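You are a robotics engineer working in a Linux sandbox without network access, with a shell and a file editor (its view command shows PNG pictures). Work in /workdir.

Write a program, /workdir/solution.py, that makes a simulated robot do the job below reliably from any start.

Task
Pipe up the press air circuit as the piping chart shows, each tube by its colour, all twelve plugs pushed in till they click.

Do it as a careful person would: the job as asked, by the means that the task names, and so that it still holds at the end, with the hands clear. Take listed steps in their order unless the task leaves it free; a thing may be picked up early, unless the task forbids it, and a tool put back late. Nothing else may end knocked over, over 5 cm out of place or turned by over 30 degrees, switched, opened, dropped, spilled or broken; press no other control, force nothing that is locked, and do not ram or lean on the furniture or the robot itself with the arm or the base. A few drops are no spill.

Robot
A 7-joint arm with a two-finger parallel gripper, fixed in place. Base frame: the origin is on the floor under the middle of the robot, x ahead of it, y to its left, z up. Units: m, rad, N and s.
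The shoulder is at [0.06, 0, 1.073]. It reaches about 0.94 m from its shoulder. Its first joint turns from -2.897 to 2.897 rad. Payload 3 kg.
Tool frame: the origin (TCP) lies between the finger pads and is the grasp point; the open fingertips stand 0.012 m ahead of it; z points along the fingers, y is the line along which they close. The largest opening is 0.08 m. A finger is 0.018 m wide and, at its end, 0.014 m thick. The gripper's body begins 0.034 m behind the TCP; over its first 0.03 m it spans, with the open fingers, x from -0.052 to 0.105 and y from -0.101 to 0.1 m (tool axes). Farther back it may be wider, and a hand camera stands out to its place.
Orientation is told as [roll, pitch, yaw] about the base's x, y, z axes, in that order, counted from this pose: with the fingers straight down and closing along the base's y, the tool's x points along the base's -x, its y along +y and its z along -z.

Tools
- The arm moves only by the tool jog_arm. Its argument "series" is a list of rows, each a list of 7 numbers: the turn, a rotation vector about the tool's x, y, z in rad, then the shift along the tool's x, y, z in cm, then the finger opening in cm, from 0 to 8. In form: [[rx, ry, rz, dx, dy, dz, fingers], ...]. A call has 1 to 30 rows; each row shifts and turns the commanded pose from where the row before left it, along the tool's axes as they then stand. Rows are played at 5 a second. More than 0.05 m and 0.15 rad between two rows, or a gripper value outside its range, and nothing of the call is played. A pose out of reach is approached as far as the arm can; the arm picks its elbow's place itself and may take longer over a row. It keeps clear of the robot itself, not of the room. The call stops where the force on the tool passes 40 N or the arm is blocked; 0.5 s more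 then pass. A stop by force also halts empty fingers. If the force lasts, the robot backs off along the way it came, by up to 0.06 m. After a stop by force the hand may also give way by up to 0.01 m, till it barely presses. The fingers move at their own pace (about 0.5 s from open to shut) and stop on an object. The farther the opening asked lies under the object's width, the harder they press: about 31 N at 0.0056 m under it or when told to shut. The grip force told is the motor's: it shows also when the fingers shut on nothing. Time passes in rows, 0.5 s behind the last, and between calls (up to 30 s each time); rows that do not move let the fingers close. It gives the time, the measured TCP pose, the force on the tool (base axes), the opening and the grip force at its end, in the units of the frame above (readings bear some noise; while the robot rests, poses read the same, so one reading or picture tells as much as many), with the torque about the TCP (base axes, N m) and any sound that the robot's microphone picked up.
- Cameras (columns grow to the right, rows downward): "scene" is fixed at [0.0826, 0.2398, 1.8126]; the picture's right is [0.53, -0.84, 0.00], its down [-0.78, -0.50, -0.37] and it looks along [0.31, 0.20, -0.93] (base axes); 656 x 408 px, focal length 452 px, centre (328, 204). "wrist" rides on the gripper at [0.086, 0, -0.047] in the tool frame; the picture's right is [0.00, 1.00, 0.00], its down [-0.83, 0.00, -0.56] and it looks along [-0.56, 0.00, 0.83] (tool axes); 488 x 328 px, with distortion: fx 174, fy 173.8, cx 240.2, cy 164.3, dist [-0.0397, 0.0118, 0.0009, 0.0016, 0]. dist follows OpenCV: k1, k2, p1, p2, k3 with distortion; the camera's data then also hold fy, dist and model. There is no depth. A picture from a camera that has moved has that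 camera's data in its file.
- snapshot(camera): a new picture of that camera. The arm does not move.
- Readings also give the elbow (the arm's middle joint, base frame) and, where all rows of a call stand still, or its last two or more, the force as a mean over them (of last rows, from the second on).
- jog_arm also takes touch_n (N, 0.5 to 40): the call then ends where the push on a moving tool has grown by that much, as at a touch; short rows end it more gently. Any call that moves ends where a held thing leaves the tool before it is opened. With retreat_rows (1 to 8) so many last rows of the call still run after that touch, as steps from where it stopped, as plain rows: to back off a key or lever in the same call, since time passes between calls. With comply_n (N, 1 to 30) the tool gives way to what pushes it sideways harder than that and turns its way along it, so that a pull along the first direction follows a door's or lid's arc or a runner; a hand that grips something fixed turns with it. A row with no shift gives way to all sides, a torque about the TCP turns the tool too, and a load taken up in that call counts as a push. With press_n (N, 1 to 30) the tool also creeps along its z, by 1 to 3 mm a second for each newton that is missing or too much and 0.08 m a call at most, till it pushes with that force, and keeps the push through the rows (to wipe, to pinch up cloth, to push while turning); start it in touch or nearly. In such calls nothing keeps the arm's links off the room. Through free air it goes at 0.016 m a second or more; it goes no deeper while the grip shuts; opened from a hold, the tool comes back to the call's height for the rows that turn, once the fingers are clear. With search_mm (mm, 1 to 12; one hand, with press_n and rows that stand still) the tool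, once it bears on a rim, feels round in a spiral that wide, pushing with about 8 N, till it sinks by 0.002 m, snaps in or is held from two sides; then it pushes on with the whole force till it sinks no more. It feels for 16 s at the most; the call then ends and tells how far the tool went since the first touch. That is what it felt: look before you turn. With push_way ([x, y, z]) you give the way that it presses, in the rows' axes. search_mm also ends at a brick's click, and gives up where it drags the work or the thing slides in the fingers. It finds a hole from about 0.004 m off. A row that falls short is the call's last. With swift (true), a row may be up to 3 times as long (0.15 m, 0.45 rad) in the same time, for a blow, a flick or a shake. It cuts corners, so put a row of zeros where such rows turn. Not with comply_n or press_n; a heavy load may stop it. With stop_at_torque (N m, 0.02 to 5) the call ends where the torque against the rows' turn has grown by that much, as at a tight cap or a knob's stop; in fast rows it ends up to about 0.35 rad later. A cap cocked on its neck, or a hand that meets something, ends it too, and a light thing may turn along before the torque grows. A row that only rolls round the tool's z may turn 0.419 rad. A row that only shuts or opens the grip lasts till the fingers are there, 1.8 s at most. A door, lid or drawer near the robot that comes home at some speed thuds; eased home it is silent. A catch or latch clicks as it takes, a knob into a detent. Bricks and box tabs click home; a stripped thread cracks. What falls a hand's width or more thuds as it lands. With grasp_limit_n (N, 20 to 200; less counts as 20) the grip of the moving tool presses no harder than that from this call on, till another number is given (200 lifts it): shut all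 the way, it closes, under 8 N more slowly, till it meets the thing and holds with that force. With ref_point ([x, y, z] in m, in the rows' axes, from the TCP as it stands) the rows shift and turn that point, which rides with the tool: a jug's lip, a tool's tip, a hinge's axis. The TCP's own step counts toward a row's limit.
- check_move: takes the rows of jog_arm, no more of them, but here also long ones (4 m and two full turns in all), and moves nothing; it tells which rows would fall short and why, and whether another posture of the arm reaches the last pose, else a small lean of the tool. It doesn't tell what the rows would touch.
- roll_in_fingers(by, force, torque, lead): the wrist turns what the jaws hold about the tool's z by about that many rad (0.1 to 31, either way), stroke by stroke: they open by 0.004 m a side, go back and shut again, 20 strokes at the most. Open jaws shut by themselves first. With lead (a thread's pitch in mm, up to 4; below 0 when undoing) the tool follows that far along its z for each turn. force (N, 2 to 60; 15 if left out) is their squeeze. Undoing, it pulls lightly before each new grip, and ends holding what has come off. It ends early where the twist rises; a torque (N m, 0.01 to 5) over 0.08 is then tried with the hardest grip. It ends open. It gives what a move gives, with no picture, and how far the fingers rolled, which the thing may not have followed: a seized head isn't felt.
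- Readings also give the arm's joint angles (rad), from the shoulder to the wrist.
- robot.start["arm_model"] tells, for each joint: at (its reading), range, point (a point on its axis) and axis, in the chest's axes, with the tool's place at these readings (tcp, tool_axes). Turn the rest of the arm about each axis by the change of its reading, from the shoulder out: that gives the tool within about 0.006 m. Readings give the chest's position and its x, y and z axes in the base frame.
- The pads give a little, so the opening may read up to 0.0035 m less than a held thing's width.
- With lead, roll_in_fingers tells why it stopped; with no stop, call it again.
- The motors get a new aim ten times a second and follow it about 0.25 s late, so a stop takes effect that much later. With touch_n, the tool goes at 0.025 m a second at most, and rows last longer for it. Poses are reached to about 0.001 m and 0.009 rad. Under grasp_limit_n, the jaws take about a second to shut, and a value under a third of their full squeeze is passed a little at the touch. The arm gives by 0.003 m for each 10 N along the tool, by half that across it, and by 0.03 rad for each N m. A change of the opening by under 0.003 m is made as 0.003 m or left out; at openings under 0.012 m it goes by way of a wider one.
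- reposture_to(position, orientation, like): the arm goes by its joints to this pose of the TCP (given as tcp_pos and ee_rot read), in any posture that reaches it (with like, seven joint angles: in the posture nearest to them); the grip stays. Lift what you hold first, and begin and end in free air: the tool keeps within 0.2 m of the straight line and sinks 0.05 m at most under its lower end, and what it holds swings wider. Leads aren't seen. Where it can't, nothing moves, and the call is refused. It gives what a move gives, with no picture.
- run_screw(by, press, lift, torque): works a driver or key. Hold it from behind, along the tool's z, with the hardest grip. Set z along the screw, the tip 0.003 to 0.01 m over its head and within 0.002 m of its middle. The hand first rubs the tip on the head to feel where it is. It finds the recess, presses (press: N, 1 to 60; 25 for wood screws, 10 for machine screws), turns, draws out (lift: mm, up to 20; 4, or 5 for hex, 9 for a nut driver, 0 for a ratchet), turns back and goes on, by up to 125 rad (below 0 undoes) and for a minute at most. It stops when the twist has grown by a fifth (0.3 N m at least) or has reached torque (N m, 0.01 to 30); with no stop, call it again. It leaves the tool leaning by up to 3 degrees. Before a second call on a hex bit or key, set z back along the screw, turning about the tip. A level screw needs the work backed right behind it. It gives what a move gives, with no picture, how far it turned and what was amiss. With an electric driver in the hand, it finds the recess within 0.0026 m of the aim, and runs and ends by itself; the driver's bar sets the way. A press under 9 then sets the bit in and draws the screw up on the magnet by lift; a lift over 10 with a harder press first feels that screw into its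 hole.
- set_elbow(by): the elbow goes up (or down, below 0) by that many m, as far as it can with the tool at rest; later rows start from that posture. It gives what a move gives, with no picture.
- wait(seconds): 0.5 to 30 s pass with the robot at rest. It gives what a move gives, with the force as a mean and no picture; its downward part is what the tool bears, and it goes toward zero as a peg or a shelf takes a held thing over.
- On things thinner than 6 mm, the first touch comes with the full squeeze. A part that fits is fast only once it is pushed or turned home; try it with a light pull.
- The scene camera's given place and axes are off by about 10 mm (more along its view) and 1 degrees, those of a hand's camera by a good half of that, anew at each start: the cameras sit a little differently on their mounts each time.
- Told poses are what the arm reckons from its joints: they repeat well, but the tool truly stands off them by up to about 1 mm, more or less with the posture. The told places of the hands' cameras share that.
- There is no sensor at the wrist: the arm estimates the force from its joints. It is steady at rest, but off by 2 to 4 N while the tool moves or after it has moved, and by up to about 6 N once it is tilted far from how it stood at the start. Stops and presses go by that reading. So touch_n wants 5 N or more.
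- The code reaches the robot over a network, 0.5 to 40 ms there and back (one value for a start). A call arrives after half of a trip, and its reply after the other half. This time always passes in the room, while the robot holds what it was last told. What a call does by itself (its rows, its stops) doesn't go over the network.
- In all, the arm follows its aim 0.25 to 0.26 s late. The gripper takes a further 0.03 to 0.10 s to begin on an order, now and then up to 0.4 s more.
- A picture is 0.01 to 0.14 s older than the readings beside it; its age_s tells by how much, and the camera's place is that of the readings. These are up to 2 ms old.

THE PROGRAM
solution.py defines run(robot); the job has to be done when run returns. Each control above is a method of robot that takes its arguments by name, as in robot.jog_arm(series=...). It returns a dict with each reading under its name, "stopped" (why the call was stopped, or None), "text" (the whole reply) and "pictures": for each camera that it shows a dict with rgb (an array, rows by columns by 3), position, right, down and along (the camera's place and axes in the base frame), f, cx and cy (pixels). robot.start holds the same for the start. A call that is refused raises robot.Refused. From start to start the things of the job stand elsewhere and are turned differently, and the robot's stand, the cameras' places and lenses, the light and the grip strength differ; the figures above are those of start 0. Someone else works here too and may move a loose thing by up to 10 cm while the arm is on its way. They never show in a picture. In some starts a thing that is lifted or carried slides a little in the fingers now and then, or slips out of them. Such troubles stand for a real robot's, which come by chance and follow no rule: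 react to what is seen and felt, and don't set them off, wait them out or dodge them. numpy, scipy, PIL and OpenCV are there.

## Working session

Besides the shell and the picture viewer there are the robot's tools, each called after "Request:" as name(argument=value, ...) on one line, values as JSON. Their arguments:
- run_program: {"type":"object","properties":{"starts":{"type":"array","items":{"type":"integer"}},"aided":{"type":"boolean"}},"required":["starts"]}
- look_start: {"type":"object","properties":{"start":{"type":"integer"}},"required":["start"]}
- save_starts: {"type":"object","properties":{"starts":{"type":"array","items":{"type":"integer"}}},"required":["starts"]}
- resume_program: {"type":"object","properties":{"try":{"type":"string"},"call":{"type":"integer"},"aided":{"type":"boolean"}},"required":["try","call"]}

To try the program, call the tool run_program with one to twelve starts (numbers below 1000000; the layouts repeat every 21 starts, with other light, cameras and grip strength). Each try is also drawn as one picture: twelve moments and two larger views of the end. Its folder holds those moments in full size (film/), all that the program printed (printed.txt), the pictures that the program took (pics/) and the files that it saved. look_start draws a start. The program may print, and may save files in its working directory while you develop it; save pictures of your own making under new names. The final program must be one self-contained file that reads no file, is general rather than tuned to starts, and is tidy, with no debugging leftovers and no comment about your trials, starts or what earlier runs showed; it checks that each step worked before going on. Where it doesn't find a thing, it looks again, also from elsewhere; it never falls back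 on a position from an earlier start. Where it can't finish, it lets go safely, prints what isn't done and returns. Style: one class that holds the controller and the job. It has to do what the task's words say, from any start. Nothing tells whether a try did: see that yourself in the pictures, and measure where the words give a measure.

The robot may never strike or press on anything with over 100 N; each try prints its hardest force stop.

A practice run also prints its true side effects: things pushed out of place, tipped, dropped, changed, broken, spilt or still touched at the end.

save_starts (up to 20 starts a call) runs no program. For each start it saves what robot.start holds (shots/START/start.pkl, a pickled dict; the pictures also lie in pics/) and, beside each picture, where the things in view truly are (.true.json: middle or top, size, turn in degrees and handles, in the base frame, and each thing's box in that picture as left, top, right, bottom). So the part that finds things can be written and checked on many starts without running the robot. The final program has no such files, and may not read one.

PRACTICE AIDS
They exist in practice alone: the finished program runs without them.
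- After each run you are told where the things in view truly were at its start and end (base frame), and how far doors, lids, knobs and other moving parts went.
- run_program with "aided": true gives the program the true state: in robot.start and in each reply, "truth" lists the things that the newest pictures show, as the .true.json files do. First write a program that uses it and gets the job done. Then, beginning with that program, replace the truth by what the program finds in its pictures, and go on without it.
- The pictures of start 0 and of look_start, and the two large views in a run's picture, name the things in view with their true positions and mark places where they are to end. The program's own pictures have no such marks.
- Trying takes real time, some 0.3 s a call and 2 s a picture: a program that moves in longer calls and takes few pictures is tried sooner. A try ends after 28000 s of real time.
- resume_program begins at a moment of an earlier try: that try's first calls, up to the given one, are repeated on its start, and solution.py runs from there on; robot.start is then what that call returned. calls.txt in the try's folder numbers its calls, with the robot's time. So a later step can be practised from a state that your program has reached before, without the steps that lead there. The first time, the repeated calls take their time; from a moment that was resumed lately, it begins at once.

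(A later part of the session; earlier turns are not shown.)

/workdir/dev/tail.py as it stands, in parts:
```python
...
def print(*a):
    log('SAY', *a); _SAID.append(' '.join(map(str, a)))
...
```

```bash
cd /workdir && sed -n 800,1300p solution.py
```

```text
        room, choices = self.room_from(colour), []
        for slant in np.radians(np.arange(12, 58, 3)):
            front, heading = tail_point(port, slant)
            if self.reaches(hand_pose(front, heading, WORK_TILT)):
                free = room(front - np.outer([0.005, 0.015, 0.03], direction(heading))).min()
                choices.append((40 * max(0.045 - free, 0.0) + 0.5 * abs(slant - 0.5), slant))
        return sorted(choices) or [(2.0, 0.5)]

    def starting_cost(self, colour):
        """How ill it suits to begin with a tube; best is one on top, near the blocks, with room for its tail."""
        tube, (right, left) = self.tubes[colour], self.ports_of(colour)
        encloses = any(left < self.ports_of(other)[0] < right for other in self.tubes_with(2))
        crowded = self.tail_slants(colour, right)[0][0]
        return 2.0 * min(tube.pieces - 1, 2) + 1.5 * crowded + 0.5 * encloses - 8 * tube.lying[:, 0].min()

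    def take(self, *colours):
        """Connect the handiest loose plug of these colours; False if none can be taken."""
        choices = []
        for colour in colours:
            for plug in self.tubes[colour].plugs:
                grasp = self.plug_grasp(colour, plug)
                cost = self.grasp_cost(colour, grip_point(plug), grasp)
                if cost is not None and not self.blocked(colour, grip_point(plug), grasp[3]):
                    if len(self.open_ports(colour)) == 2:
                        cost += self.starting_cost(colour) + 0.1 * abs(grasp[3])
                    choices.append((cost + 3 * abs(np.sin(grasp[3] - plug.heading)), colour, plug))
        if choices:
            self.connect(*cheapest(choices)[1:])
        return bool(choices)

    def hemmed_in(self, colour):
        """Whether a loose tube lies so near the blocks that the hand gets at neither plug."""
        tube = self.tubes[colour]
        if len(self.open_ports(colour)) < 2 or not len(tube.lying) or tube.lying[:, 0].min() < -0.16:
            return False
        grasps = [self.plug_grasp(colour, plug) for plug in tube.plugs]
        return not any(clears_blocks(pose) and self.reaches(pose) for pose in grasps)

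    def tube_spots(self, colour):
        """Points along the middle of a tube, about 0.01 m apart, each with the tube's heading there."""
        points = self.tubes[colour].points
        spots = []
        for point in points[::7]:
            near = points[np.linalg.norm((points - point)[:, :2], axis=1) < 0.013]
            middle = near.mean(0)
            if len(near) > 80 and all(np.linalg.norm(middle - spot) > 0.01 for spot, _ in spots):
                (narrow, long), axes = np.linalg.eigh(np.cov(near[:, :2].T))
                if long > 6 * narrow:
                    spots.append((middle, np.arctan2(axes[1, 1], axes[0, 1])))
        return spots

    def step(self):
        """Do the most useful next thing; False if there is none.

        Half-connected tubes come first, the one that was laid last before those under it;
        then loose ones that more loops would shut in.
        """
        loose = sorted(self.tubes_with(2), key=lambda colour: self.tubes[colour].pieces)
        covered = [colour for colour in loose if self.tubes[colour].pieces == 1 and self.covered(colour)]
        tails = [self.piping[port] for port in reversed(self.tail_ports())]
        return (any(self.take(colour) or self.swing(colour, 3) for colour in tails[:1])
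                or any(self.rake(colour) for colour in loose if self.hemmed_in(colour))
                or self.take(*covered) or any(self.relay(colour, 2) for colour in covered)
                or self.take(*loose)
                or any(self.relay(colour, 3) for colour in loose)
                or any(self.take(colour) or self.swing(colour, 8) for colour in tails)
                or any(self.rake(colour) or self.relay(colour, 6) for colour in loose)
                or any(self.relay(colour, 8, cramped=True) for colour in loose))

    # -- making room

    def rake(self, colour):
        """Draw one end of a loose tube away from the blocks with the shut fingers, stopping short of hanging tubes."""
        tube, room, options = self.tubes[colour], self.room_from(colour), []
        lying, hanging = np.vstack([tube.lying, self.others(colour, "lying")]), self.others(colour, "hanging")
        for spot, heading in self.tube_spots(colour):
            if spot[0] < -0.16 or abs(np.cos(heading)) > 0.75 or self.failures_at(spot) >= 2:
                continue
            ends = tube.lying[[tube.lying[:, 1].argmin(), tube.lying[:, 1].argmax()]]
            end = ends[np.linalg.norm(ends - spot[:2], axis=1).argmin()]
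            inward = np.linalg.norm(end - spot[:2])
            beside = tube.lying[np.abs(tube.lying[:, 1] - spot[1]) < 0.016]
            start = hand_pose([beside[:, 0].max() + 0.011, spot[1], tip_depth(WORK_TILT) + 0.0012], 0.0, WORK_TILT)
            if (inward < 0.03 or not clears_blocks(start)
                    or points_in_box(lying, start, 0.0, (-0.007, 0.013), 0.016) > 8
                    or points_in_box(hanging, start, 0.0, (-0.02, 0.013), 0.02) > 8):
                continue
            wanted = 0.012 + max(0.03, (end[0] + 0.15) * (1 - 3.0 * inward))
            pull = min(wanted, self.free_run(colour, start, 0.02) - 0.02)
            cost = 15 * abs(inward - 0.07) - 25 * room([-0.15, end[1]])[0] + 3 * self.failures_at(spot)
            if pull > 0.025:
                options.append((cost + 8 * (1 - pull / wanted), spot, start, pull))
        if not options or self.tidied.count((colour, "rake")) >= 6:
            return False
        _, spot, start, pull = cheapest(options)
        print(f"drawing the {colour} tube away from the blocks")
        self.tidied.append((colour, "rake"))
        self.failed_spots.append(spot)
        self.opening = 0.0
        self.travel(at_height(start, TRAVEL_Z))
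        if self.descend(start)[2] > start[2] + 0.0025:
            raise Setback("the fingers did not get down behind the tube")
        self.play([shifted(start, [-pull, 0, 0])], step=0.005, touch_n=15)
        self.move(shifted(self.pose(), [0.008, 0, 0.003]), at_height(self.pose(), TRAVEL_Z))
        return True

    def tube_grasps(self, colour, spot, heading):
        """Costs and poses for taking a tube at a spot, with the hand either way round."""
        for way in (heading, heading + np.pi):
            grasp = tube_grasp(spot, self.wrist_heading(spot, way))
            cost = self.grasp_cost(colour, spot, grasp)
            if cost is not None:
                yield cost + 0.2 * abs(grasp[3] - self.bearing(spot) - WRIST_TURN.mean()), grasp

    def trace_tail(self, colour, port):
        """Follow a tail out of its port: its spots with their headings, their lengths, and how it runs on from each."""
        spots, chain = self.tube_spots(colour), [(np.array([0.0, PORT_Y[port], PORT_Z]), 0.0)]
        while spots:
            spots.sort(key=lambda spot: -np.linalg.norm((spot[0] - chain[-1][0])[:2]))
            chain.append(spots.pop())
        steps = np.diff([spot[0] + 1j * spot[1] for spot, _ in chain])
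        headings = np.pi + np.unwrap(np.angle(-steps))
        lengths = np.cumsum(np.abs(steps)) - 0.03
        count = np.sum(np.cumprod((np.abs(steps) < 0.07) & (lengths < TAIL_LENGTH)))
        return [(*chain[i + 1], lengths[i], headings[i:count].mean()) for i in range(count)]

    def swing(self, colour, tries):
        """Take a half-connected tube well out from its port and lay it nearly straight, to where its plug is free."""
        port = next(port for port in self.ports_of(colour) if port in self.seated)
        root, slants, plans = tail_point(port, 0.0, 0.0)[0], self.tail_slants(colour, port), []
        for spot, heading, length, onward in self.trace_tail(colour, port):
            reach = max(np.linalg.norm((spot - root)[:2]), 0.9 * length)
            for cost, grasp in self.tube_grasps(colour, spot, heading) if length > 0.1 else ():
                cost += 20 * abs(length - 0.21) + 2.0 * self.blocked(colour, spot, heading)
                for crowding, slant in slants:
                    place = tail_point(port, slant, reach)[0]
                    turn = tail_point(port, slant, (reach + TAIL_LENGTH) / 2)[1] - onward
                    idle = np.linalg.norm((place - spot)[:2]) < 0.08 * reach
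                    goal = hand_pose(place + grasp[2] * UP, grasp[3] + turn, 0.0)
                    plans.append((cost + crowding + 1.5 * idle, spot, grasp, goal, PORT_Z + 0.17 * reach))
        return self.tidied.count((colour, "swing")) < tries and self.shift(colour, "swing", plans)

    def loose_places(self, colour, spot):
        """Costs, places and turns that put a loose tube, held at a spot, down along the row with room at its ends."""
        room, points = self.room_from(colour), self.tubes[colour].points[::15]
        along = np.linalg.eigh(np.cov(points[:, :2].T))[1][:, 1]
        ends = points[[np.argmin(points[:, :2] @ along), np.argmax(points[:, :2] @ along)]]
        parallel = unwrap(2 * (np.pi / 2 - np.arctan2(along[1], along[0])), -np.pi) / 2
        for turn in parallel + np.array([-0.2, 0.0, 0.2]):
            shape, tips = ((p - spot) @ turn_z(turn).T for p in (points, ends))
            for place in level_grid((self.edge + 0.07, -0.14), (-0.36, 0.37), 0.0, 0.02).reshape(-1, 3):
                laid = tips + place
                if laid[:, 0].min() > self.edge + 0.06 and laid[:, 0].max() < -0.14 and np.abs(laid[:, 1]).max() < 0.44:
                    free = room(laid).sum() + room(shape + place).mean()
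                    yield 0.03 * np.linalg.norm(place - spot) - free, place, turn

    def relay(self, colour, tries, cramped=False):
        """Take a loose tube near its middle, but not inside a loop, and lay it where its plugs are free."""
        holds, plans = [], []
        for spot, heading in self.tube_spots(colour):
            awry = np.linalg.norm(spot - self.tubes[colour].points.mean(0))
            blocked = self.blocked(colour, spot, heading)
            if (cramped or not blocked) and np.isinf(self.free_run(colour, spot, 0.011)):
                for cost, grasp in self.tube_grasps(colour, spot, heading):
                    holds.append((cost + 20 * awry + 2.0 * blocked, spot, grasp, awry))
        for cost, spot, grasp, awry in sorted(holds, key=lambda hold: hold[0])[:6]:
            for crowding, place, turn in self.loose_places(colour, spot):
                goal = hand_pose(place + grasp[2] * UP, grasp[3] + turn, 0.0)
                plans.append((cost + 5 * crowding, spot, grasp, goal, 0.13 + awry))
        return self.tidied.count((colour, "relay")) < tries and self.shift(colour, "relay", plans)

    def locate(self, colour, spot, grasp):
        """Where a tube truly runs past a spot, at whatever height, from where two sights of it cross."""
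        cell = 0.0008
        grid = grid_round(spot, 0.14, 0.005, cell)
        across, heights, _ = level_grid((-0.035, 0.035), (0.0, 0.075), 0.0, cell).reshape(-1, 3).T
        section = spot * [1, 1, 0] + np.outer(across, sideways(grasp[3])) + np.outer(heights, UP)
        for view in self.side_views(spot, grasp, 0.11):
            cells = (along_rays(view.place, section, 0.005) - grid[0, 0])[:, :2] / cell
            mask = drop_specks(tube_masks(view, grid, self.edge)[colour], 80)
            section = section[ndimage.map_coordinates(mask, cells.T, order=0)]
        if len(section) < 10:
            raise Setback(f"the {colour} tube is not where it was seen")
        nearest = section[np.linalg.norm(section - spot, axis=1).argmin()]
        return section[np.linalg.norm(section - nearest, axis=1) < 0.02].mean(0)

    def shift(self, colour, kind, plans):
        """Move a tube by the cheapest feasible plan (cost, spot, grasp, goal, lift); False if there is none."""
        for _, spot, grasp, goal, lift in sorted(plans, key=lambda plan: plan[0]):
            way = [*np.linspace(at_height(grasp, lift), at_height(goal, lift), 5), goal]
            if self.reaches(goal) and all(map(clears_blocks, way)):
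                break
        else:
            return False
        print(f"laying the {colour} tube where its plugs are free")
        self.tidied.append((colour, kind))
        self.failed_spots.append(spot)
        self.opening = JAW
        grasp = self.descend(tube_grasp(self.locate(colour, spot, grasp), grasp[3]))
        if not 0.002 < self.set_fingers(0.0) < 0.008:
            raise Setback(f"the fingers did not get the {colour} tube alone")
        lift = max(lift, grasp[2] + 0.005)
        if kind == "relay" and self.covered(colour):
            grasp = shifted(grasp, [min(0.0, CLEAR_OF_LOOPS - grasp[0]), 0, 0.008])
            self.move(at_height(self.pose(), grasp[2]), grasp, step=0.01)
        self.move(at_height(grasp, lift), at_height(goal, lift), shifted(goal, 0.022 * UP), step=0.03)
        self.lower(shifted(goal, 0.002 * UP))
        self.let_go()
        return True

    # -- one plug

    def measure(self, colour, plug):
        """Look closely at a plug from two sides; returns its pose, and checks the room for the fingers."""
        point = grip_point(plug)
        grid = grid_round(point, 0.07, PLUG_RADIUS, 0.0004)
        outlines, strangers = [], []
        for view in self.side_views(point, self.plug_grasp(colour, plug), 0.07):
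            masks = tube_masks(view, grid, self.edge)
            body = ndimage.binary_fill_holes(drop_specks(ndimage.binary_closing(masks[colour], iterations=2), 300))
            outlines.append((view.place, sharp_edges(view, grid, body)))
            strangers.append(np.any([drop_specks(masks[name], 150) for name in COLOURS if name != colour], 0))
            if len(outlines) == 1:
                seen = [p for p in find_plugs(body, masks["brass"], grid)
                        if np.cos(p.heading - plug.heading) > 0.9 and np.linalg.norm(p.front - plug.front) < 0.025]
        fitted = fit_plug(seen[0], outlines) if seen else None
        if fitted is None or fitted.cover < 120:
            raise Setback(f"the {colour} plug is not where it was seen")
        in_the_way, across = grid[strangers[0] & strangers[1]][:, :2], JAW / 2 + FINGER_THICK - 0.002
        if points_in_box(in_the_way, grip_point(fitted), fitted.heading, (-0.009, 0.009), across) > 60:
            raise Setback(f"another tube is in the way at the {colour} plug")
        return fitted

    def pick(self, colour, plug):
        """Grip a plug; returns the grasp pose, and the stem's tip and the plug's tilt as the hand holds them."""
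        self.opening = JAW
        plug = self.measure(colour, plug)
        grasp = self.plug_grasp(colour, plug)
        if not clears_blocks(shifted(grasp, [-0.003, 0, 0])):
            raise Setback(f"the {colour} plug lies too near the blocks")
        if self.descend(grasp)[2] > grasp[2] + 0.0025:
            raise Setback(f"the fingers did not get down round the {colour} plug")
        if not self.holds_plug(self.set_fingers(0.0)):
            raise Setback(f"the fingers missed the {colour} plug")
        held = self.pose()
        plug.front, plug.heading = grip_point(plug), held[3]
        tip = hand_axes(held).T @ (plug.front + (GRIP_BACK + STEM) * plug_axis(plug) - held[:3]) * [1, 0, 1]
        return held, SimpleNamespace(tip=tip, tilt=held[4] - plug.pitch)

    @staticmethod
    def holds_plug(width):
        return 0.0105 < width < 0.0155

    def carry_path(self, colour, held, ready):
        """The way from the grasp to the port.

        A first plug lifts its tube clear, sets the far plug down where it has room and pays the tube out from there.
        """
        ports, over = self.open_ports(colour), at_height(ready, 0.10)
        if len(ports) == 1:
            return [at_height(held, 0.06), at_height((held + over) / 2, 0.10), over, ready]
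        peeled = at_height(shifted(held, -0.08 * direction(held[3])), HANG_Z)
        peeled[0] = -0.12 + 0.15 * min(np.cos(held[3]), 0.0)
        end = tail_point(ports[0], self.tail_slants(colour, ports[0])[0][1] + TAIL_SPRING)[0]
        heading = np.arctan2(ready[1] - end[1], ready[0] - end[0])
        laying = [hand_pose(end + length * direction(heading) + z * UP, heading, ready[4])
                  for length, z in ((0.11, HANG_Z), (0.11, 0.25), (0.21, 0.19))]
        arriving = hand_pose(over[:3], heading, over[4])
        return [at_height(held, 0.05), peeled, *laying, arriving, at_height(ready, 0.08), ready]

    def connect(self, colour, plug):
        port = self.open_ports(colour)[0]
        self.failed_spots.append(grip_point(plug))
        held, hold = self.pick(colour, plug)
        square = hand_pose([0.0, PORT_Y[port], PORT_Z], 0.0, max(hold.tilt, WORK_TILT - 0.02))
        square = shifted(square, -hand_axes(square) @ hold.tip)
        path = self.carry_path(colour, held, shifted(square, [-0.014, 0, 0]))
        self.move(*path, step=0.035)
        if self.insert(port, square):
            self.seated.append(port)
            self.failed_spots.pop()
            self.note_click(port)
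        else:
            print(f"the {colour} plug did not go into {PORT_NAMES[port]}; putting it back")
            self.play([shifted(self.aim, [-0.012, 0, 0])])
            self.move(*path[::-1], at_height(held, 0.035), step=0.035)
            self.lower(shifted(held, 0.003 * UP))
        self.let_go()

    def note_click(self, port):
        print(f"{self.piping[port]} plug {'clicked into' if self.clicked else 'gave no click in'} {PORT_NAMES[port]}")
        (self.unclicked.discard if self.clicked else self.unclicked.add)(port)

    def tap(self, square, spot, face):
        """Come in at a spot, always by the same path, till the plug bears; returns its depth and true spot."""
        def at(x, y=0.0, z=0.0):
            return shifted(square, [x, spot[0] + y, spot[1] + z])

        if not self.holds_plug(self.reading["gripper_width"]):
            raise Setback("the plug slipped in the fingers")
        back = shifted(self.aim, [min(0.0, square[0] + face - 0.005 - self.aim[0]), 0, 0])
        run_up = at(face - 0.009, 0.003, 0.003)
        if self.play([back, run_up, run_up, at(face - 0.005), at(face - 0.003)]):
            raise Setback("the hand met something in front of the port")
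        self.aim[0] = self.pose()[0]
        for depth in face + np.arange(0.0032, 0.024, 0.0015):
            stopped = self.play([at(depth)], step=0.0025)
            landed = (self.pose() - square)[:3]
            if stopped or self.clicked or depth - landed[0] > 0.002:
                break
        return landed[0], landed[1:]

    def find_hole(self, square):
        """Feel for the hole, likeliest place first; returns the face's depth and the spot, or None.

        The fingers centre the plug well, but the tube may have tipped it up between them.
        """
        cell, play = 0.00025, 0.0009
        spots = level_grid((-0.005, 0.0051), (-0.011, 0.0061), 0.0, cell)[..., :2]
        expected = np.median(self.hole_offsets + [np.array([0.0, -0.0007])] * 2, 0)
        aside, above = np.moveaxis(spots - expected, -1, 0)
        belief = (1 + (aside / 0.0012) ** 2) ** -2.5 / (1 + (above / np.where(above < 0, 0.0016, 0.0011)) ** 2)
        self.aim = self.pose()
        wanted = expected + [0.003, 0.002]
        face, landed = self.tap(square, wanted, -0.002)
        drift = landed - wanted
        for _ in range(24):
            if self.clicked:
                return face, landed
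            wanted = spots[np.unravel_index(ndimage.gaussian_filter(belief, 0.6 * play / cell).argmax(), belief.shape)]
            depth, landed = self.tap(square, wanted - drift, face)
            if depth > face + 0.002:
                self.hole_offsets.append(landed)
                return face, landed
            drift += 0.7 * (landed - wanted)
            face = min(face, depth) + 0.3 * max(depth - face, 0.0)
            belief *= 1 - 0.95 / (1 + (np.linalg.norm(spots - landed, axis=-1) / play) ** 6)
        return None

    def push(self, line):
        """Push ever harder toward a pose, keeping to its line and circling so that the plug doesn't jam."""
        circle = 0.002 * np.array([[0, 0, -1], [0, -1, 0], [0, 0, 1], [0, 1, 0], [0, 0, -1], [0, 0, 1]])
        for _ in range(20):
            if self.clicked or self.pose()[0] > line[0] or self.push_felt() > 30:
                break
            aside = np.clip(self.aim - line + 0.7 * (line - self.pose()), -0.003, 0.003)[1:3]
            centre = np.r_[self.aim[0] + 0.0014, line[1:3] + aside, line[3:]]
            if self.play([shifted(centre, shift) for shift in circle if self.push_felt() > 18] + [centre]):
                break
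        self.play([np.r_[min(self.aim[0], self.pose()[0] + 0.001), self.pose()[1:3], self.aim[3:]]])

    def behind(self, port):
        """The pose astride the tube behind a plug; at a far port the hand leans more, to reach."""
        pose = hand_pose([-0.05, PORT_Y[port], PORT_Z], 0.0, 0.15)
        return pose if self.reaches(shifted(pose, [0.01, 0, 0])) else hand_pose(pose[:3], 0.0, WORK_TILT)

    def press_from_behind(self, port, rises):
        """Shut the fingers on the tube and push on the sleeve's shoulder; False if no tube comes out of the port."""
        found = False
        for rise in rises:
            behind = shifted(self.behind(port), rise * UP)
            self.set_fingers(JAW)
            self.aim = self.pose()
            self.play([behind, behind], step=0.01)
            if self.set_fingers(0.0) > 0.002:
                found = True
                self.push(shifted(behind, [0.015, 0, 0]))
            if self.clicked:
                break
        return found

    def insert(self, port, square):
        """Bring the held plug into its port; False if it is still in the hand and outside."""
        self.clicked = False
        found = self.find_hole(square)
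        if found is None:
            return False
        face, (y, z) = found
        usual = np.clip(z, -0.002, 0.0005)
        self.push(shifted(square, [face + STEM + 0.004, y, z - usual + 0.0005]))
        if not self.clicked and not self.press_from_behind(port, PRESS_RISES):
            raise Setback(f"the plug did not stay in {PORT_NAMES[port]}")
        return True

    def let_go(self):
        """Open just enough to pass between neighbouring plugs, and rise."""
        self.set_fingers(JAW)
        self.aim = self.pose()
        rise = max(0.02, TRAVEL_Z - self.aim[2])
        self.play([shifted(self.aim, [-0.002, 0, 0.02]), shifted(self.aim, [-0.006, 0, rise])])

    def recover(self):
        """After a setback: put down whatever is held, low over the table, and rise."""
        self.aim = self.pose()
        if self.opening == 0 and self.reading["gripper_width"] > 0.002 and self.aim[2] > 0.03:
            if self.holds_plug(self.reading["gripper_width"]):
                clear = at_height(self.aim, max(self.aim[2], 0.10))
                heading = np.clip(clear[3], *(self.bearing(clear) + WRIST_TURN + [0.8, -0.8]))
                x = np.clip(clear[0], self.edge + 0.08, -0.13)
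                place = hand_pose([x, *clear[1:3]], heading, min(clear[4], 0.25))
                self.play([clear, place, at_height(place, 0.06)], step=0.03)
            self.lower(at_height(self.pose(), 0.022))
        self.let_go()

    # -- the job

    def press_again(self, port):
        """Press a doubtful plug home, but not so often as to kink its tube; False if it turns out to be gone."""
        unclicked = port in self.unclicked
        if self.pressed.count(port) >= (3 if unclicked else 1):
            return True
        self.pressed.append(port)
        self.clicked, self.opening = False, JAW
        self.travel(shifted(self.behind(port), 0.025 * UP))
        present = self.press_from_behind(port, PRESS_RISES if unclicked else PRESS_RISES[:1])
        if self.clicked:
            self.note_click(port)
        self.let_go()
        return present

    def gaps_at(self, ports, x):
        view = self.look_from(hand_pose([x, PORT_Y[ports].mean(), 0.14], 0.0, 0.0))
        return {port: port_gap(view, port, self.piping[port], self.edge) for port in ports}

    def inspect(self, ports):
        """Look at the plugs in these ports and press home those that stand proud; True if all was well."""
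        self.opening = 0.08
        gaps = {}
        for block in BLOCKS:
            if set(block) & set(ports):
                gaps.update(self.gaps_at([port for port in block if port in ports], -0.005))
        for port in [port for port, gap in gaps.items() if gap > SEATED_GAP]:
            gaps[port] = min(gaps[port], self.gaps_at([port], -0.02)[port])
        faults = [port for port, gap in gaps.items() if gap > SEATED_GAP or port in self.unclicked]
        for port in faults:
            if np.isinf(gaps[port]) or not self.press_again(port):
                print(f"the {self.piping[port]} plug has come out of {PORT_NAMES[port]}")
                self.seated.remove(port)
        return not faults

    def attempt(self, action, *arguments):
        """The result of an action; after a setback, None, with the hand empty and up."""
        try:
            return action(*arguments)
        except (Setback, self.robot.Refused) as setback:
            print(f"{setback}; looking again")
            self.recover()
            return None

    def work_once(self):
        """Take the job a step on, or else inspect it; True once it is done or no inspection brings it any further."""
        self.mind_posture()
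        if len(self.seated) < 12:
            self.inspect(self.tail_ports())
            self.survey()
            if self.step():
                return False
        if self.inspections == 4:
            return True
        self.inspections += 1
        self.failed_spots.clear()
        return self.inspect(self.seated) and len(self.seated) == 12

    def report(self):
        undone = [name for port, name in enumerate(PORT_NAMES) if port not in self.seated or port in self.unclicked]
        print(f"not done: no plug has clicked into {', '.join(undone)}" if undone else "all twelve plugs are home")

    def run(self):
        try:
            if not self.find_row():
                print("the row of ports was not found")
            elif not self.study_chart():
                print("the chart could not be read")
            else:
                for _ in range(70):
                    if self.attempt(self.work_once):
                        break
            self.travel(REST if self.piping else at_height(self.pose(), REST[2]))
        except (Setback, self.robot.Refused) as setback:
            print(f"{setback}; stopping")
            self.let_go()
        self.report()


def run(robot):
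    PressPiping(robot).run()
```

```bash
cd /workdir && cat runs/036_start43/printed.txt | head -60; echo ------; cat runs/036_start48/printed.txt | head -40; python - <<'E'
tried=list(range(21))+[23,24,32,37,39,42,43,46,47,48,49,50,51,52,54,778,997,1003,2024,2115,3023,4711,5044,7016,8886,11111,22222,31337,33340,44444,65432,90210,123456,250000,500001,600012,765432,999983]
import collections
print(sorted(collections.Counter(t%21 for t in tried).items()))
E
ls runs | sed 's/.*start//' | sort -n | uniq | tr '\n' ' '
```

```text
seated 12 calls 556 t 805 cpu 30 laying the black tube where its plugs are free|the black plug is not where it was seen; looking again|the black plug is not where it was seen; looking again|laying the black tube where its plugs are free|laying the black tube where its plugs are free|laying the black tube where its plugs are free|all twelve plugs are home
------
seated 12 calls 494 t 734 cpu 28 laying the blue tube where its plugs are free|laying the white tube where its plugs are free|the fingers did not get down round the black plug; looking again|all twelve plugs are home
[(0, 3), (1, 3), (2, 4), (3, 4), (4, 4), (5, 4), (6, 2), (7, 3), (8, 4), (9, 2), (10, 3), (11, 2), (12, 3), (13, 2), (14, 1), (15, 3), (16, 4), (17, 2), (18, 3), (19, 1), (20, 2)]
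0 1 2 3 4 5 6 7 8 9 10 11 12 13 14 15 16 17 18 19 20 23 24 32 37 39 42 43 46 47 48 49 50 51 52 54 778 997 1003 2024 2115 3023 4711 5044 7016 8886 11111 22222 31337 33340 44444 65432 90210 123456 250000 500001 600012 765432 999983 
```

```bash
cd /workdir && ls runs/036_start43 | head -40; grep -v "^  " runs/036_start43/log.txt | head -150
```

```text
calls.txt
chart_0025.pkl
film
film.png
inspect_0555.pkl
locate_0137.pkl
locate_0184.pkl
locate_0205.pkl
locate_0505.pkl
log.txt
map_0033.png
map_0066.png
map_0099.png
map_0133.png
map_0152.png
map_0166.png
map_0180.png
map_0201.png
map_0220.png
map_0254.png
map_0288.png
map_0327.png
map_0360.png
map_0399.png
map_0432.png
map_0468.png
map_0501.png
map_0520.png
measure_0037.pkl
measure_0070.pkl
measure_0103.pkl
measure_0156.pkl
measure_0170.pkl
measure_0224.pkl
measure_0258.pkl
measure_0292.pkl
measure_0331.pkl
measure_0364.pkl
measure_0403.pkl
measure_0436.pkl
[  23   28.8] CAL True [679.89 110.18 740.07] -0.02821288268700305 [-9.32  3.58  2.08  2.65 -9.97 -1.51]
[  25   32.9] CHART ('red', 'yellow', 'red', 'yellow', 'blue', 'blue', 'white', 'white', 'green', 'black', 'black', 'green')
[  27   41.1] POSTURE [ 0.98  0.25 -0.72  2.44  0.3  -0.36  0.02] [ 0.08 -0.38  0.16  2.39  0.07  1.13  0.21] [-201.5    0.3  359.2   -0.3   -0.     0.2] None
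[  27   41.1] SURVEY [ 0.08 -0.38  0.16  2.39  0.07  1.13  0.21]
[  33   48.9] MAP -0.327 {'red': (1, [(-221, 0, 252, 1.34), (-122, 308, 72, 1.27)]), 'yellow': (1, [(-156, 478, 78, 1.37), (-238, 159, 252, 1.37)]), 'blue': (1, [(-301, 55, 264, 1.33), (-237, 373, 78, 1.3)]), 'green': (1, [(-287, -84, 96, 1.38), (-268, -407, 276, 1.26)]), 'black': (2, [(-127, -161, 96, 1.3), (-102, -488, 270, 1.22)]), 'white': (1, [(-166, -321, 239, 1.37), (-43, -23, 78, 1.34)])}
[  33   48.9] MEASURE white [-167.   -321.39    7.  ] 240.0
[  37   56.3] FIT [-167.06 -321.6     7.  ] [240.68   0.  ] 486 truth 
[  39   60.4] LOWER [-158.2 -305.7   14.9 -119.3   18.9    0. ] [ 0.5 -0.5 -0.   0.1  0.   0.1] [-0.3  0.2  1.1] 
[  40   61.7] HELD [-157.6 -306.3   15.  -119.2   18.9    0.1] [-25.96  -0.    17.38] 18.9 0.0126 44.7 Q [ 0.33  0.65 -0.6   2.3   0.1   0.39  1.8 ]
[  40   61.7] LAY white -0.099 [ 0.09 18.  ]
[  42   71.3] INSERT [-30.2 -99.   44.    0.   18.9   0. ] [-13.9  -0.1  -0.7  -0.    0.1   0.1] [ 0.5  0.1 -0.7] 0.0126 Q [ 0.1   0.57 -0.02  2.28  0.35 -0.04 -0.27]
[  45   74.6]  tap [3.  1.3] depth 0.25 [3.11 1.7 ] [ 0.08 -0.23  0.16] [-10.9   1.    2.3] 0.0126
[  51   80.0]  tap [-0.11 -1.15] depth 6.85 [-0.29  0.4 ] [-0.03  0.    0.16] [-7.6  0.4  4.7] 0.0126
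[  55   82.9] HEARD snap
[  56   83.6]  PUSH True 44.5 (-8.4 0.1 -0.2|9) (-7.3 -0.2 -0.3|10) (-6.3 -0.1 -0.4|10) (-5.4 -0.2 -0.2|10) (-5.4 -0.3 -0.2|3)
[  56   83.6] INSERTED True True
[  56   83.6] SAY white plug clicked into tray valve P
[  60   87.9] GAP 7 white 0.0
[  60   87.9] SURVEY [ 0.27  0.47 -0.26  1.97  0.17  0.73 -0.09]
[  66   95.3] MAP -0.327 {'red': (1, [(-221, 0, 252, 1.36), (-123, 308, 72, 1.29)]), 'yellow': (1, [(-238, 159, 252, 1.37), (-156, 477, 78, 1.35)]), 'blue': (1, [(-301, 55, 264, 1.35), (-237, 373, 78, 1.28)]), 'green': (1, [(-287, -84, 96, 1.38), (-269, -408, 270, 1.35)]), 'black': (1, [(-127, -161, 96, 1.29), (-100, -488, 276, 1.18)]), 'white': (1, [(-308, -18, 156, 1.33)])}
[  66   95.3] MEASURE white [-308.96  -18.12    7.  ] 156.0
[  70  103.6] FIT [-309.14  -18.72    7.  ] [156.57   0.  ] 437 truth 
[  72  107.8] LOWER [-292.4  -26.    14.9  156.6   18.9    0. ] [-0.2  0.3  0.7  0.2 -0.1 -0.3] [-1.6 -1.7 -0.9] 
[  73  109.1] HELD [-292.7  -25.6   15.5  156.8   18.8   -0.3] [-25.7    0.    17.75] 18.8 0.0126 44.7 Q [ 0.5   0.33 -0.23  2.66  0.62  0.5  -3.06]
[  74  115.0] INSERT [-30.  -21.   44.5   0.   18.8   0. ] [-14.8  -0.   -2.1   0.1  -0.2  -0.1] [ 0.8  0.2 -0.2] 0.0126 Q [ 0.76  0.68 -0.46  2.15  1.15  0.16 -0.7 ]
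[  77  118.4]  tap [3.  1.3] depth 0.56 [2.91 1.9 ] [ 0.14 -0.4   0.  ] [-7.6 -0.1  0.7] 0.0126
[  80  121.7]  tap [ 0.09 -1.35] depth 3.06 [-0.19  0.2 ] [-0.01 -0.17 -0.11] [-4.5 -0.2  1.6] 0.0126
[  88  128.6] HEARD snap
[  89  129.3]  PUSH True 44.7 (-12.6 -0.2 -0.3|6) (-10.9 0.0 -0.3|6) (-10.3 -0.3 -0.2|10) (-9.8 -0.2 -0.2|11) (-9.3 -0.3 -0.3|15) (-9.0 -0.2 -0.3|16) (-8.3 0.0 -0.4|19) (-5.3 0.0 -0.1|14) (-5.3 0.0 -0.1|1)
[  89  129.3] INSERTED True True
[  89  129.3] SAY white plug clicked into manifold TRAY
[  93  139.7] POSTURE [ 0.94  0.57 -0.71  2.17  0.9   0.31 -0.47] [ 0.08 -0.37  0.16  2.38  0.06  1.12  0.21] [-200.6    0.8  358.7   -0.2    0.1   -0.2] None
[  93  139.7] SURVEY [ 0.08 -0.37  0.16  2.38  0.06  1.12  0.21]
[  99  147.6] MAP -0.328 {'red': (1, [(-222, -1, 252, 1.34), (-122, 308, 72, 1.27)]), 'yellow': (1, [(-238, 158, 252, 1.35), (-156, 478, 78, 1.34)]), 'blue': (1, [(-303, 55, 258, 1.34), (-237, 373, 78, 1.29)]), 'green': (1, [(-284, -84, 90, 1.35), (-270, -408, 270, 1.34)]), 'black': (1, [(-127, -161, 96, 1.35), (-102, -488, 270, 1.23)])}
[  99  147.6] MEASURE black [-103. -489.    7.] 270.0
[ 103  154.3] FIT [-102.66 -485.65    7.  ] [272.25   0.  ] 379 truth 
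[ 105  158.5] LOWER [-103.4 -467.5   14.9  -87.7   18.9    0. ] [-1.1 -0.7 -0.   0.1 -0.1  0.1] [-0.2 -0.3  0.4] 
[ 106  159.8] HELD [-104.  -468.    15.   -87.6   18.8    0.2] [-25.68   0.    17.22] 18.8 0.0126 45.0 Q [-0.1   0.8  -0.46  2.    0.11  0.26  1.02]
[ 106  159.8] LAY black -0.26 [ 0.14 45.  ]
[ 108  168.4] INSERT [ -29.9 -260.    44.     0.    18.8    0. ] [-13.4   0.5  -1.3  -0.   -0.   -0.1] [-0.   0.1  0.1] 0.0126 Q [-0.53  0.61  0.21  2.21 -0.28  0.02 -0.09]
[ 111  171.7]  tap [2.9  1.75] depth 0.39 [2.81 1.7 ] [-0.09 -0.23  0.  ] [-7.5  1.3  1.4] 0.0126
[ 116  176.5]  tap [ 0.1  -0.45] depth 5.59 [-0.19 -1.4 ] [-0.09 -0.4   0.  ] [-5.8 -0.8 -3.7] 0.0126
[ 122  180.7] HEARD snap
[ 123  181.4]  PUSH True 44.8 (-10.3 0.0 -2.0|9) (-9.9 0.1 -1.9|10) (-9.1 -0.3 -1.6|12) (-8.5 -0.2 -1.3|14) (-8.2 -0.2 -1.2|16) (-5.3 -0.1 -1.2|13) (-5.3 -0.1 -1.3|5)
[ 123  181.4] INSERTED True True
[ 123  181.4] SAY black plug clicked into tray cylinder IN
[ 127  186.4] GAP 10 black 1.0
[ 127  186.4] SURVEY [-0.53  0.52  0.31  1.89 -0.21  0.76 -0.11]
[ 133  193.4] MAP -0.327 {'red': (1, [(-223, -1, 252, 1.34), (-123, 308, 72, 1.27)]), 'yellow': (1, [(-156, 478, 78, 1.39), (-238, 159, 252, 1.36)]), 'blue': (1, [(-301, 53, 264, 1.35), (-237, 373, 78, 1.31)]), 'green': (1, [(-282, -85, 90, 1.37), (-270, -408, 270, 1.36)]), 'black': (1, [(-268, -107, 138, 1.28)])}
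[ 133  193.4] SAY laying the black tube where its plugs are free
[ 137  199.5] LOCATE black [-212.65 -173.98    5.  ] [-212.18 -173.58    4.41]
[ 139  203.2] LOWER [-212.2 -173.6   12.6  -49.7    0.     0. ] [ 0.6 -0.4  0.2 -0.1  0.2 -0.1] [0.2 0.1 1. ] 
[ 140  204.6] WIDTH 0.0048
[ 142  208.8] LOWER [-190.  -142.9   14.8  -59.2    0.     0. ] [-0.4  0.1  0.1 -0.2  0.2 -0.3] [-0.4  0.1 -0.3] 
[ 146  214.1] GAP 10 black 1.0
[ 146  214.1] SURVEY [-0.59  0.53  0.38  1.89 -0.28  0.77 -0.06]
[ 152  221.1] MAP -0.327 {'red': (1, [(-223, 0, 252, 1.32), (-122, 309, 72, 1.26)]), 'yellow': (1, [(-238, 159, 252, 1.36), (-156, 479, 78, 1.36)]), 'blue': (1, [(-303, 55, 258, 1.34), (-238, 373, 78, 1.3)]), 'green': (1, [(-284, -83, 90, 1.37), (-270, -408, 270, 1.31)]), 'black': (1, [(-239, -77, 119, 1.3)])}
[ 152  221.1] MEASURE black [-240.    -77.61    7.  ] 120.0
[ 156  228.3] SAY the black plug is not where it was seen; looking again
[ 160  235.3] GAP 10 black 0.5
[ 160  235.3] SURVEY [-0.15  0.5  -0.1   1.89  0.07  0.76 -0.29]
[ 166  242.3] MAP -0.327 {'red': (1, [(-224, 0, 252, 1.31), (-124, 308, 78, 1.27)]), 'yellow': (1, [(-156, 478, 78, 1.36), (-238, 158, 252, 1.34)]), 'blue': (1, [(-303, 55, 258, 1.34), (-237, 373, 78, 1.29)]), 'green': (1, [(-284, -84, 90, 1.37), (-270, -408, 270, 1.34)]), 'black': (1, [(-240, -77, 119, 1.27)])}
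[ 166  242.3] MEASURE black [-241.    -77.61    7.  ] 120.0
[ 170  250.0] SAY the black plug is not where it was seen; looking again
[ 174  257.0] GAP 10 black 1.0
[ 174  257.0] SURVEY [ 0.28  0.58 -0.56  1.88  0.41  0.81 -0.5 ]
[ 180  264.0] MAP -0.327 {'red': (1, [(-223, 0, 252, 1.32), (-122, 309, 72, 1.27)]), 'yellow': (1, [(-156, 478, 78, 1.34), (-238, 159, 252, 1.34)]), 'blue': (1, [(-303, 55, 258, 1.36), (-237, 373, 78, 1.31)]), 'green': (1, [(-284, -84, 90, 1.39), (-270, -407, 270, 1.29)]), 'black': (1, [(-239, -77, 119, 1.29)])}
[ 180  264.0] SAY laying the black tube where its plugs are free
[ 184  271.8] LOCATE black [-199.01 -156.44    5.  ] [-199.29 -156.61    4.26]
[ 186  275.7] LOWER [-199.3 -156.6   12.6  120.3    0.     0. ] [ 0.3  0.3  0.   0.  -0.1 -0.1] [-0.5 -1.2 -0.6] 
[ 187  277.0] WIDTH 0.0048
[ 189  281.1] LOWER [-182.7 -139.9   14.8  117.     0.     0. ] [-0.7  0.2  0.4  0.2 -0.1  0. ] [-1.2 -0.5  1.7] 
[ 193  289.6] POSTURE [ 0.95  0.15 -0.97  2.62  0.3   0.45 -2.32] [ 0.07 -0.37  0.16  2.38  0.07  1.14  0.19] [-200.3   -1.7  361.9   -0.1   -0.2    0.5] None
[ 195  292.9] GAP 10 black 0.5
[ 195  292.9] SURVEY [-0.18  0.49 -0.06  1.9   0.04  0.74 -0.27]
[ 201  299.9] MAP -0.327 {'red': (1, [(-223, 0, 252, 1.32), (-124, 308, 78, 1.28)]), 'yellow': (1, [(-156, 478, 78, 1.39), (-238, 159, 252, 1.34)]), 'blue': (1, [(-301, 55, 264, 1.35), (-237, 373, 78, 1.31)]), 'green': (1, [(-284, -84, 90, 1.35), (-268, -407, 276, 1.31)]), 'black': (1, [(-231, -72, 114, 1.29)])}
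[ 201  299.9] SAY laying the black tube where its plugs are free
[ 205  307.4] LOCATE black [-184.   -170.79    5.22] [-184.08 -170.87    4.91]
[ 207  311.3] LOWER [-184.1 -170.9   12.7  131.2    0.     0. ] [-0.1  0.5 -0.2 -0.2  0.1  0.1] [-0.8  0.3  0.7] 
[ 208  312.6] WIDTH 0.0048
[ 210  316.7] LOWER [-171.8 -157.7   15.   129.     0.     0. ] [ 0.3  0.5  0.8 -0.1 -0.1 -0.1] [-1.1  0.6 -0.4] 
[ 214  324.2] GAP 10 black 1.0
[ 214  324.2] SURVEY [ 0.15  0.54 -0.42  1.89  0.3   0.77 -0.43]
[ 220  331.2] MAP -0.327 {'red': (1, [(-224, 0, 252, 1.33), (-124, 308, 78, 1.27)]), 'yellow': (1, [(-238, 159, 252, 1.36), (-156, 477, 78, 1.34)]), 'blue': (1, [(-301, 55, 264, 1.33), (-237, 372, 78, 1.31)]), 'green': (1, [(-284, -83, 90, 1.37), (-268, -407, 276, 1.3)]), 'black': (1, [(-240, -80, 119, 1.29)])}
[ 220  331.2] MEASURE green [-268.75 -407.93    7.  ] 276.0
[ 224  338.7] FIT [-269.4  -406.53    7.  ] [272.85   0.  ] 322 truth 
[ 226  343.0] LOWER [-270.3 -388.4   14.9  -87.1   18.9    0. ] [ 0.6 -0.9  0.1 -0.1 -0.1  0. ] [ 0.5 -0.4  0.5] 
[ 227  344.3] HELD [-270.6 -388.9   15.   -87.3   18.8    0. ] [-25.68   0.    17.22] 18.8 0.0126 45.1 Q [ 0.03  0.57 -0.47  2.6   0.46 -0.12  0.71]
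[ 227  344.3] LAY green -0.32 [ 0.01 30.  ]
[ 229  352.4] INSERT [ -29.9 -320.    44.     0.    18.8    0. ] [-14.4  -0.2  -2.   -0.1  -0.1  -0.1] [ 0.6  0.5 -0.1] 0.0126 Q [-0.36  0.62  0.07  2.12  0.58  0.11 -0.89]
[ 232  355.7]  tap [2.81 1.3 ] depth 0.42 [3.31 2.1 ] [-0.12 -0.17 -0.11] [-7.3  1.1  1.2] 0.0126
[ 238  361.2]  tap [-0.75 -1.55] depth 6.52 [-0.59 -1.  ] [-0.09 -0.29  0.  ] [-10.7   0.6   1.1] 0.0126
[ 243  364.7] HEARD snap
[ 244  365.4]  PUSH True 44.9 (-10.0 0.1 -1.4|10) (-9.1 0.3 -1.5|13) (-8.5 0.0 -1.2|14) (-6.7 0.1 -1.2|13) (-4.8 0.1 -1.0|12) (-4.8 0.2 -1.1|3)
[ 244  365.4] INSERTED True True
[ 244  365.4] SAY green plug clicked into tray cylinder OUT
[ 248  370.4] GAP 10 black 1.0
[ 248  370.4] GAP 11 green 1.5
[ 248  370.4] SURVEY [-0.02  0.54 -0.29  1.85  0.21  0.78 -0.41]
[ 254  377.4] MAP -0.327 {'red': (1, [(-224, 0, 252, 1.31), (-124, 308, 78, 1.28)]), 'yellow': (1, [(-238, 158, 252, 1.37), (-156, 478, 78, 1.33)]), 'blue': (1, [(-303, 55, 258, 1.35), (-237, 373, 78, 1.29)]), 'green': (1, [(-282, -184, 144, 1.37)]), 'black': (1, [(-247, -85, 119, 1.3)])}
[ 254  377.4] MEASURE green [-282.71 -184.95    7.  ] 144.0
[ 258  385.4] FIT [-282.79 -184.57    7.  ] [139.06   0.  ] 362 truth 
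[ 260  389.9] LOWER [-269.  -196.5   14.9  139.1   18.9    0. ] [-0.1 -0.   0.9 -0.1  0.   0.3] [-0.6 -1.8  0.5] 
[ 261  391.3] HELD [-269.1 -196.6   15.7  138.9   18.9    0.3] [-25.96  -0.    18.12] 18.9 0.0126 44.7 Q [ 0.27  0.41 -0.46  2.57  0.63  0.6  -3.2 ]
[ 262  396.6] INSERT [ -30.4 -135.    44.7    0.    18.9    0. ] [-14.7   1.5  -0.1   0.5   0.1   0.3] [ 0.4  1.  -0.6] 0.0126 Q [ 0.58  0.66 -0.49  2.15  1.35  0.23 -1.08]
[ 266  400.6]  tap [2.81 1.3 ] depth 1.41 [2.41 1.8 ] [-0.31 -0.4  -0.16] [-8.1  1.6  0.6] 0.0126
[ 273  406.8]  tap [ 0.15 -1.25] depth 9.31 [-0.39  0.2 ] [-0.43 -0.29 -0.16] [-8.8 -1.3  2.7] 0.0126
[ 275  408.2] HEARD snap
[ 276  408.9]  PUSH True 45.4 (-6.9 0.2 -0.2|8) (-5.7 0.0 -0.2|8) (-5.7 0.0 -0.2|3)
[ 276  408.9] INSERTED True True
[ 276  408.9] SAY green plug clicked into tray valve A
[ 280  418.6] POSTURE [ 0.75  0.55 -0.72  2.18  1.02  0.35 -0.77] [ 0.08 -0.38  0.16  2.39  0.06  1.12  0.21] [-201.1   -0.3  359.7   -0.3    0.3    0. ] None
[ 282  421.9] GAP 10 black 0.5
[ 282  421.9] SURVEY [-0.18  0.5  -0.06  1.9   0.04  0.75 -0.27]
[ 288  428.9] MAP -0.327 {'red': (1, [(-224, 0, 252, 1.32), (-124, 308, 78, 1.27)]), 'yellow': (1, [(-156, 478, 78, 1.39), (-238, 158, 252, 1.37)]), 'blue': (1, [(-301, 55, 264, 1.33), (-239, 373, 84, 1.29)]), 'black': (1, [(-247, -85, 119, 1.28)])}
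[ 288  428.9] MEASURE blue [-239.75  373.93    7.  ] 84.0
[ 292  436.0] FIT [-239.26  372.07    7.  ] [78.43  0.  ] 406 truth 
[ 294  440.4] LOWER [-242.9  354.2   14.9   78.4   18.9    0. ] [ 0.4  0.4 -0.1  0.3  0.1  0.3] [ 0.7 -1.5  0.7] 
[ 295  441.8] HELD [-242.5  354.6   14.7   78.7   19.     0.3] [-25.82   0.    17.05] 19.0 0.0126 45.6 Q [ 0.43  0.73  0.36  2.14 -0.44  0.05 -0.26]
[ 295  441.8] LAY blue 0.021 [ 0.07 21.  ]
[ 297  451.6] INSERT [-30.   21.   43.7   0.   19.    0. ] [-14.7  -0.2   1.   -0.   -0.1  -0.2] [ 0.1  0.8 -0.5] 0.0126 Q [-2.52 -0.63  2.85  2.19  0.69  0.05 -0.27]
[ 301  456.0]  tap [2.81 1.3 ] depth 1.05 [3.21 0.7 ] [-0.15 -0.17  0.16] [-5.   0.5 -1.1] 0.0126
[ 306  460.8]  tap [-0.65 -0.15] depth 6.66 [-0.29 -1.6 ] [-0.09 -0.17  0.16] [-8.3  0.7 -2.9] 0.0126
[ 312  466.2] HEARD snap
[ 313  466.9]  PUSH True 45.1 (-10.2 0.0 -2.0|11) (-9.6 0.0 -1.7|12) (-9.2 -0.1 -1.7|15) (-8.2 -0.1 -1.8|19) (-6.3 -0.1 -1.6|16) (-5.3 -0.2 -1.6|17) (-5.3 -0.1 -1.9|6)
[ 313  466.9] INSERTED True True
[ 313  466.9] SAY blue plug clicked into manifold RAM
[ 317  473.9] POSTURE [-2.03 -0.66  2.31  2.13  1.02  0.38 -0.45] [ 0.09 -0.38  0.15  2.39  0.07  1.12  0.21] [-199.8    0.   359.8   -0.5    0.4    0.2] None
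[ 319  476.8] GAP 5 blue 0.5
[ 321  479.3] GAP 10 black 0.5
[ 321  479.3] SURVEY [-0.27  0.5   0.04  1.89 -0.03  0.76 -0.22]
[ 327  486.3] MAP -0.328 {'red': (1, [(-224, 0, 252, 1.32), (-124, 308, 78, 1.28)]), 'yellow': (1, [(-156, 478, 78, 1.34), (-238, 159, 252, 1.32)]), 'blue': (1, [(-291, 143, 144, 1.38)]), 'black': (1, [(-247, -85, 119, 1.32)])}
[ 327  486.3] MEASURE blue [-291.71  143.05    7.  ] 144.0
[ 331  494.5] FIT [-292.01  141.7     7.  ] [144.49   0.  ] 465 truth 
[ 333  498.7] LOWER [-277.2  131.1   14.9  144.5   18.9    0. ] [-0.3  0.4  0.6 -0.3  0.  -0.1] [-0.3 -0.3  0. ] 
[ 334  500.0] HELD [-277.5  131.5   15.4  144.2   18.9   -0.1] [-25.63   0.    17.69] 18.9 0.0126 45.3 Q [-0.03  0.48  0.52  2.52  0.17  0.35 -2.23]
[ 335  505.7] INSERT [-30.   99.   44.4   0.   18.9   0. ] [-13.4  -0.6  -0.8   0.2   0.3   0. ] [0.9 0.2 0.6] 0.0126 Q [ 0.78  0.67 -0.34  2.13  0.51  0.09  0.03]
[ 338  509.1]  tap [2.76 1.3 ] depth 0.34 [3.61 1.3 ] [-0.1  -0.52 -0.05] [-9.3 -1.1  2.1] 0.0126
[ 344  514.5]  tap [-1.1  -0.75] depth 6.84 [-0.19 -0.4 ] [-0.01 -0.4  -0.11] [-7.8  0.5  1.3] 0.0126
[ 349  518.1] HEARD snap
[ 350  518.8]  PUSH True 45.1 (-9.0 0.1 -1.1|11) (-8.7 0.1 -1.1|13) (-8.0 -0.1 -0.7|14) (-6.5 -0.3 -0.7|15) (-5.6 0.1 -0.7|15) (-5.5 0.1 -1.0|5)
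[ 350  518.8] INSERTED True True
[ 350  518.8] SAY blue plug clicked into ram valve P
[ 354  524.9] GAP 10 black 1.5
[ 354  524.9] SURVEY [ 0.28  0.57 -0.56  1.88  0.42  0.8  -0.5 ]
[ 360  531.9] MAP -0.327 {'red': (1, [(-223, 0, 252, 1.33), (-124, 308, 78, 1.29)]), 'yellow': (1, [(-238, 158, 252, 1.35), (-156, 477, 78, 1.34)]), 'black': (1, [(-249, -86, 126, 1.29)])}
[ 360  531.9] MEASURE red [-124.51  308.74    7.  ] 78.0
[ 364  538.6] FIT [-124.36  308.16    7.  ] [72.96  0.  ] 372 truth 
[ 366  543.2] LOWER [-129.7  290.8   14.9   73.    18.9    0. ] [-0.  -0.   0.9 -0.1  0.1  0. ] [ 1.5 -1.   0.9] 
[ 367  544.5] HELD [-129.6  290.9   15.7   72.9   19.     0. ] [-25.79   0.    18.12] 19.0 0.0126 44.9 Q [ 0.52  0.73  0.19  2.    0.44  0.16 -1.06]
```

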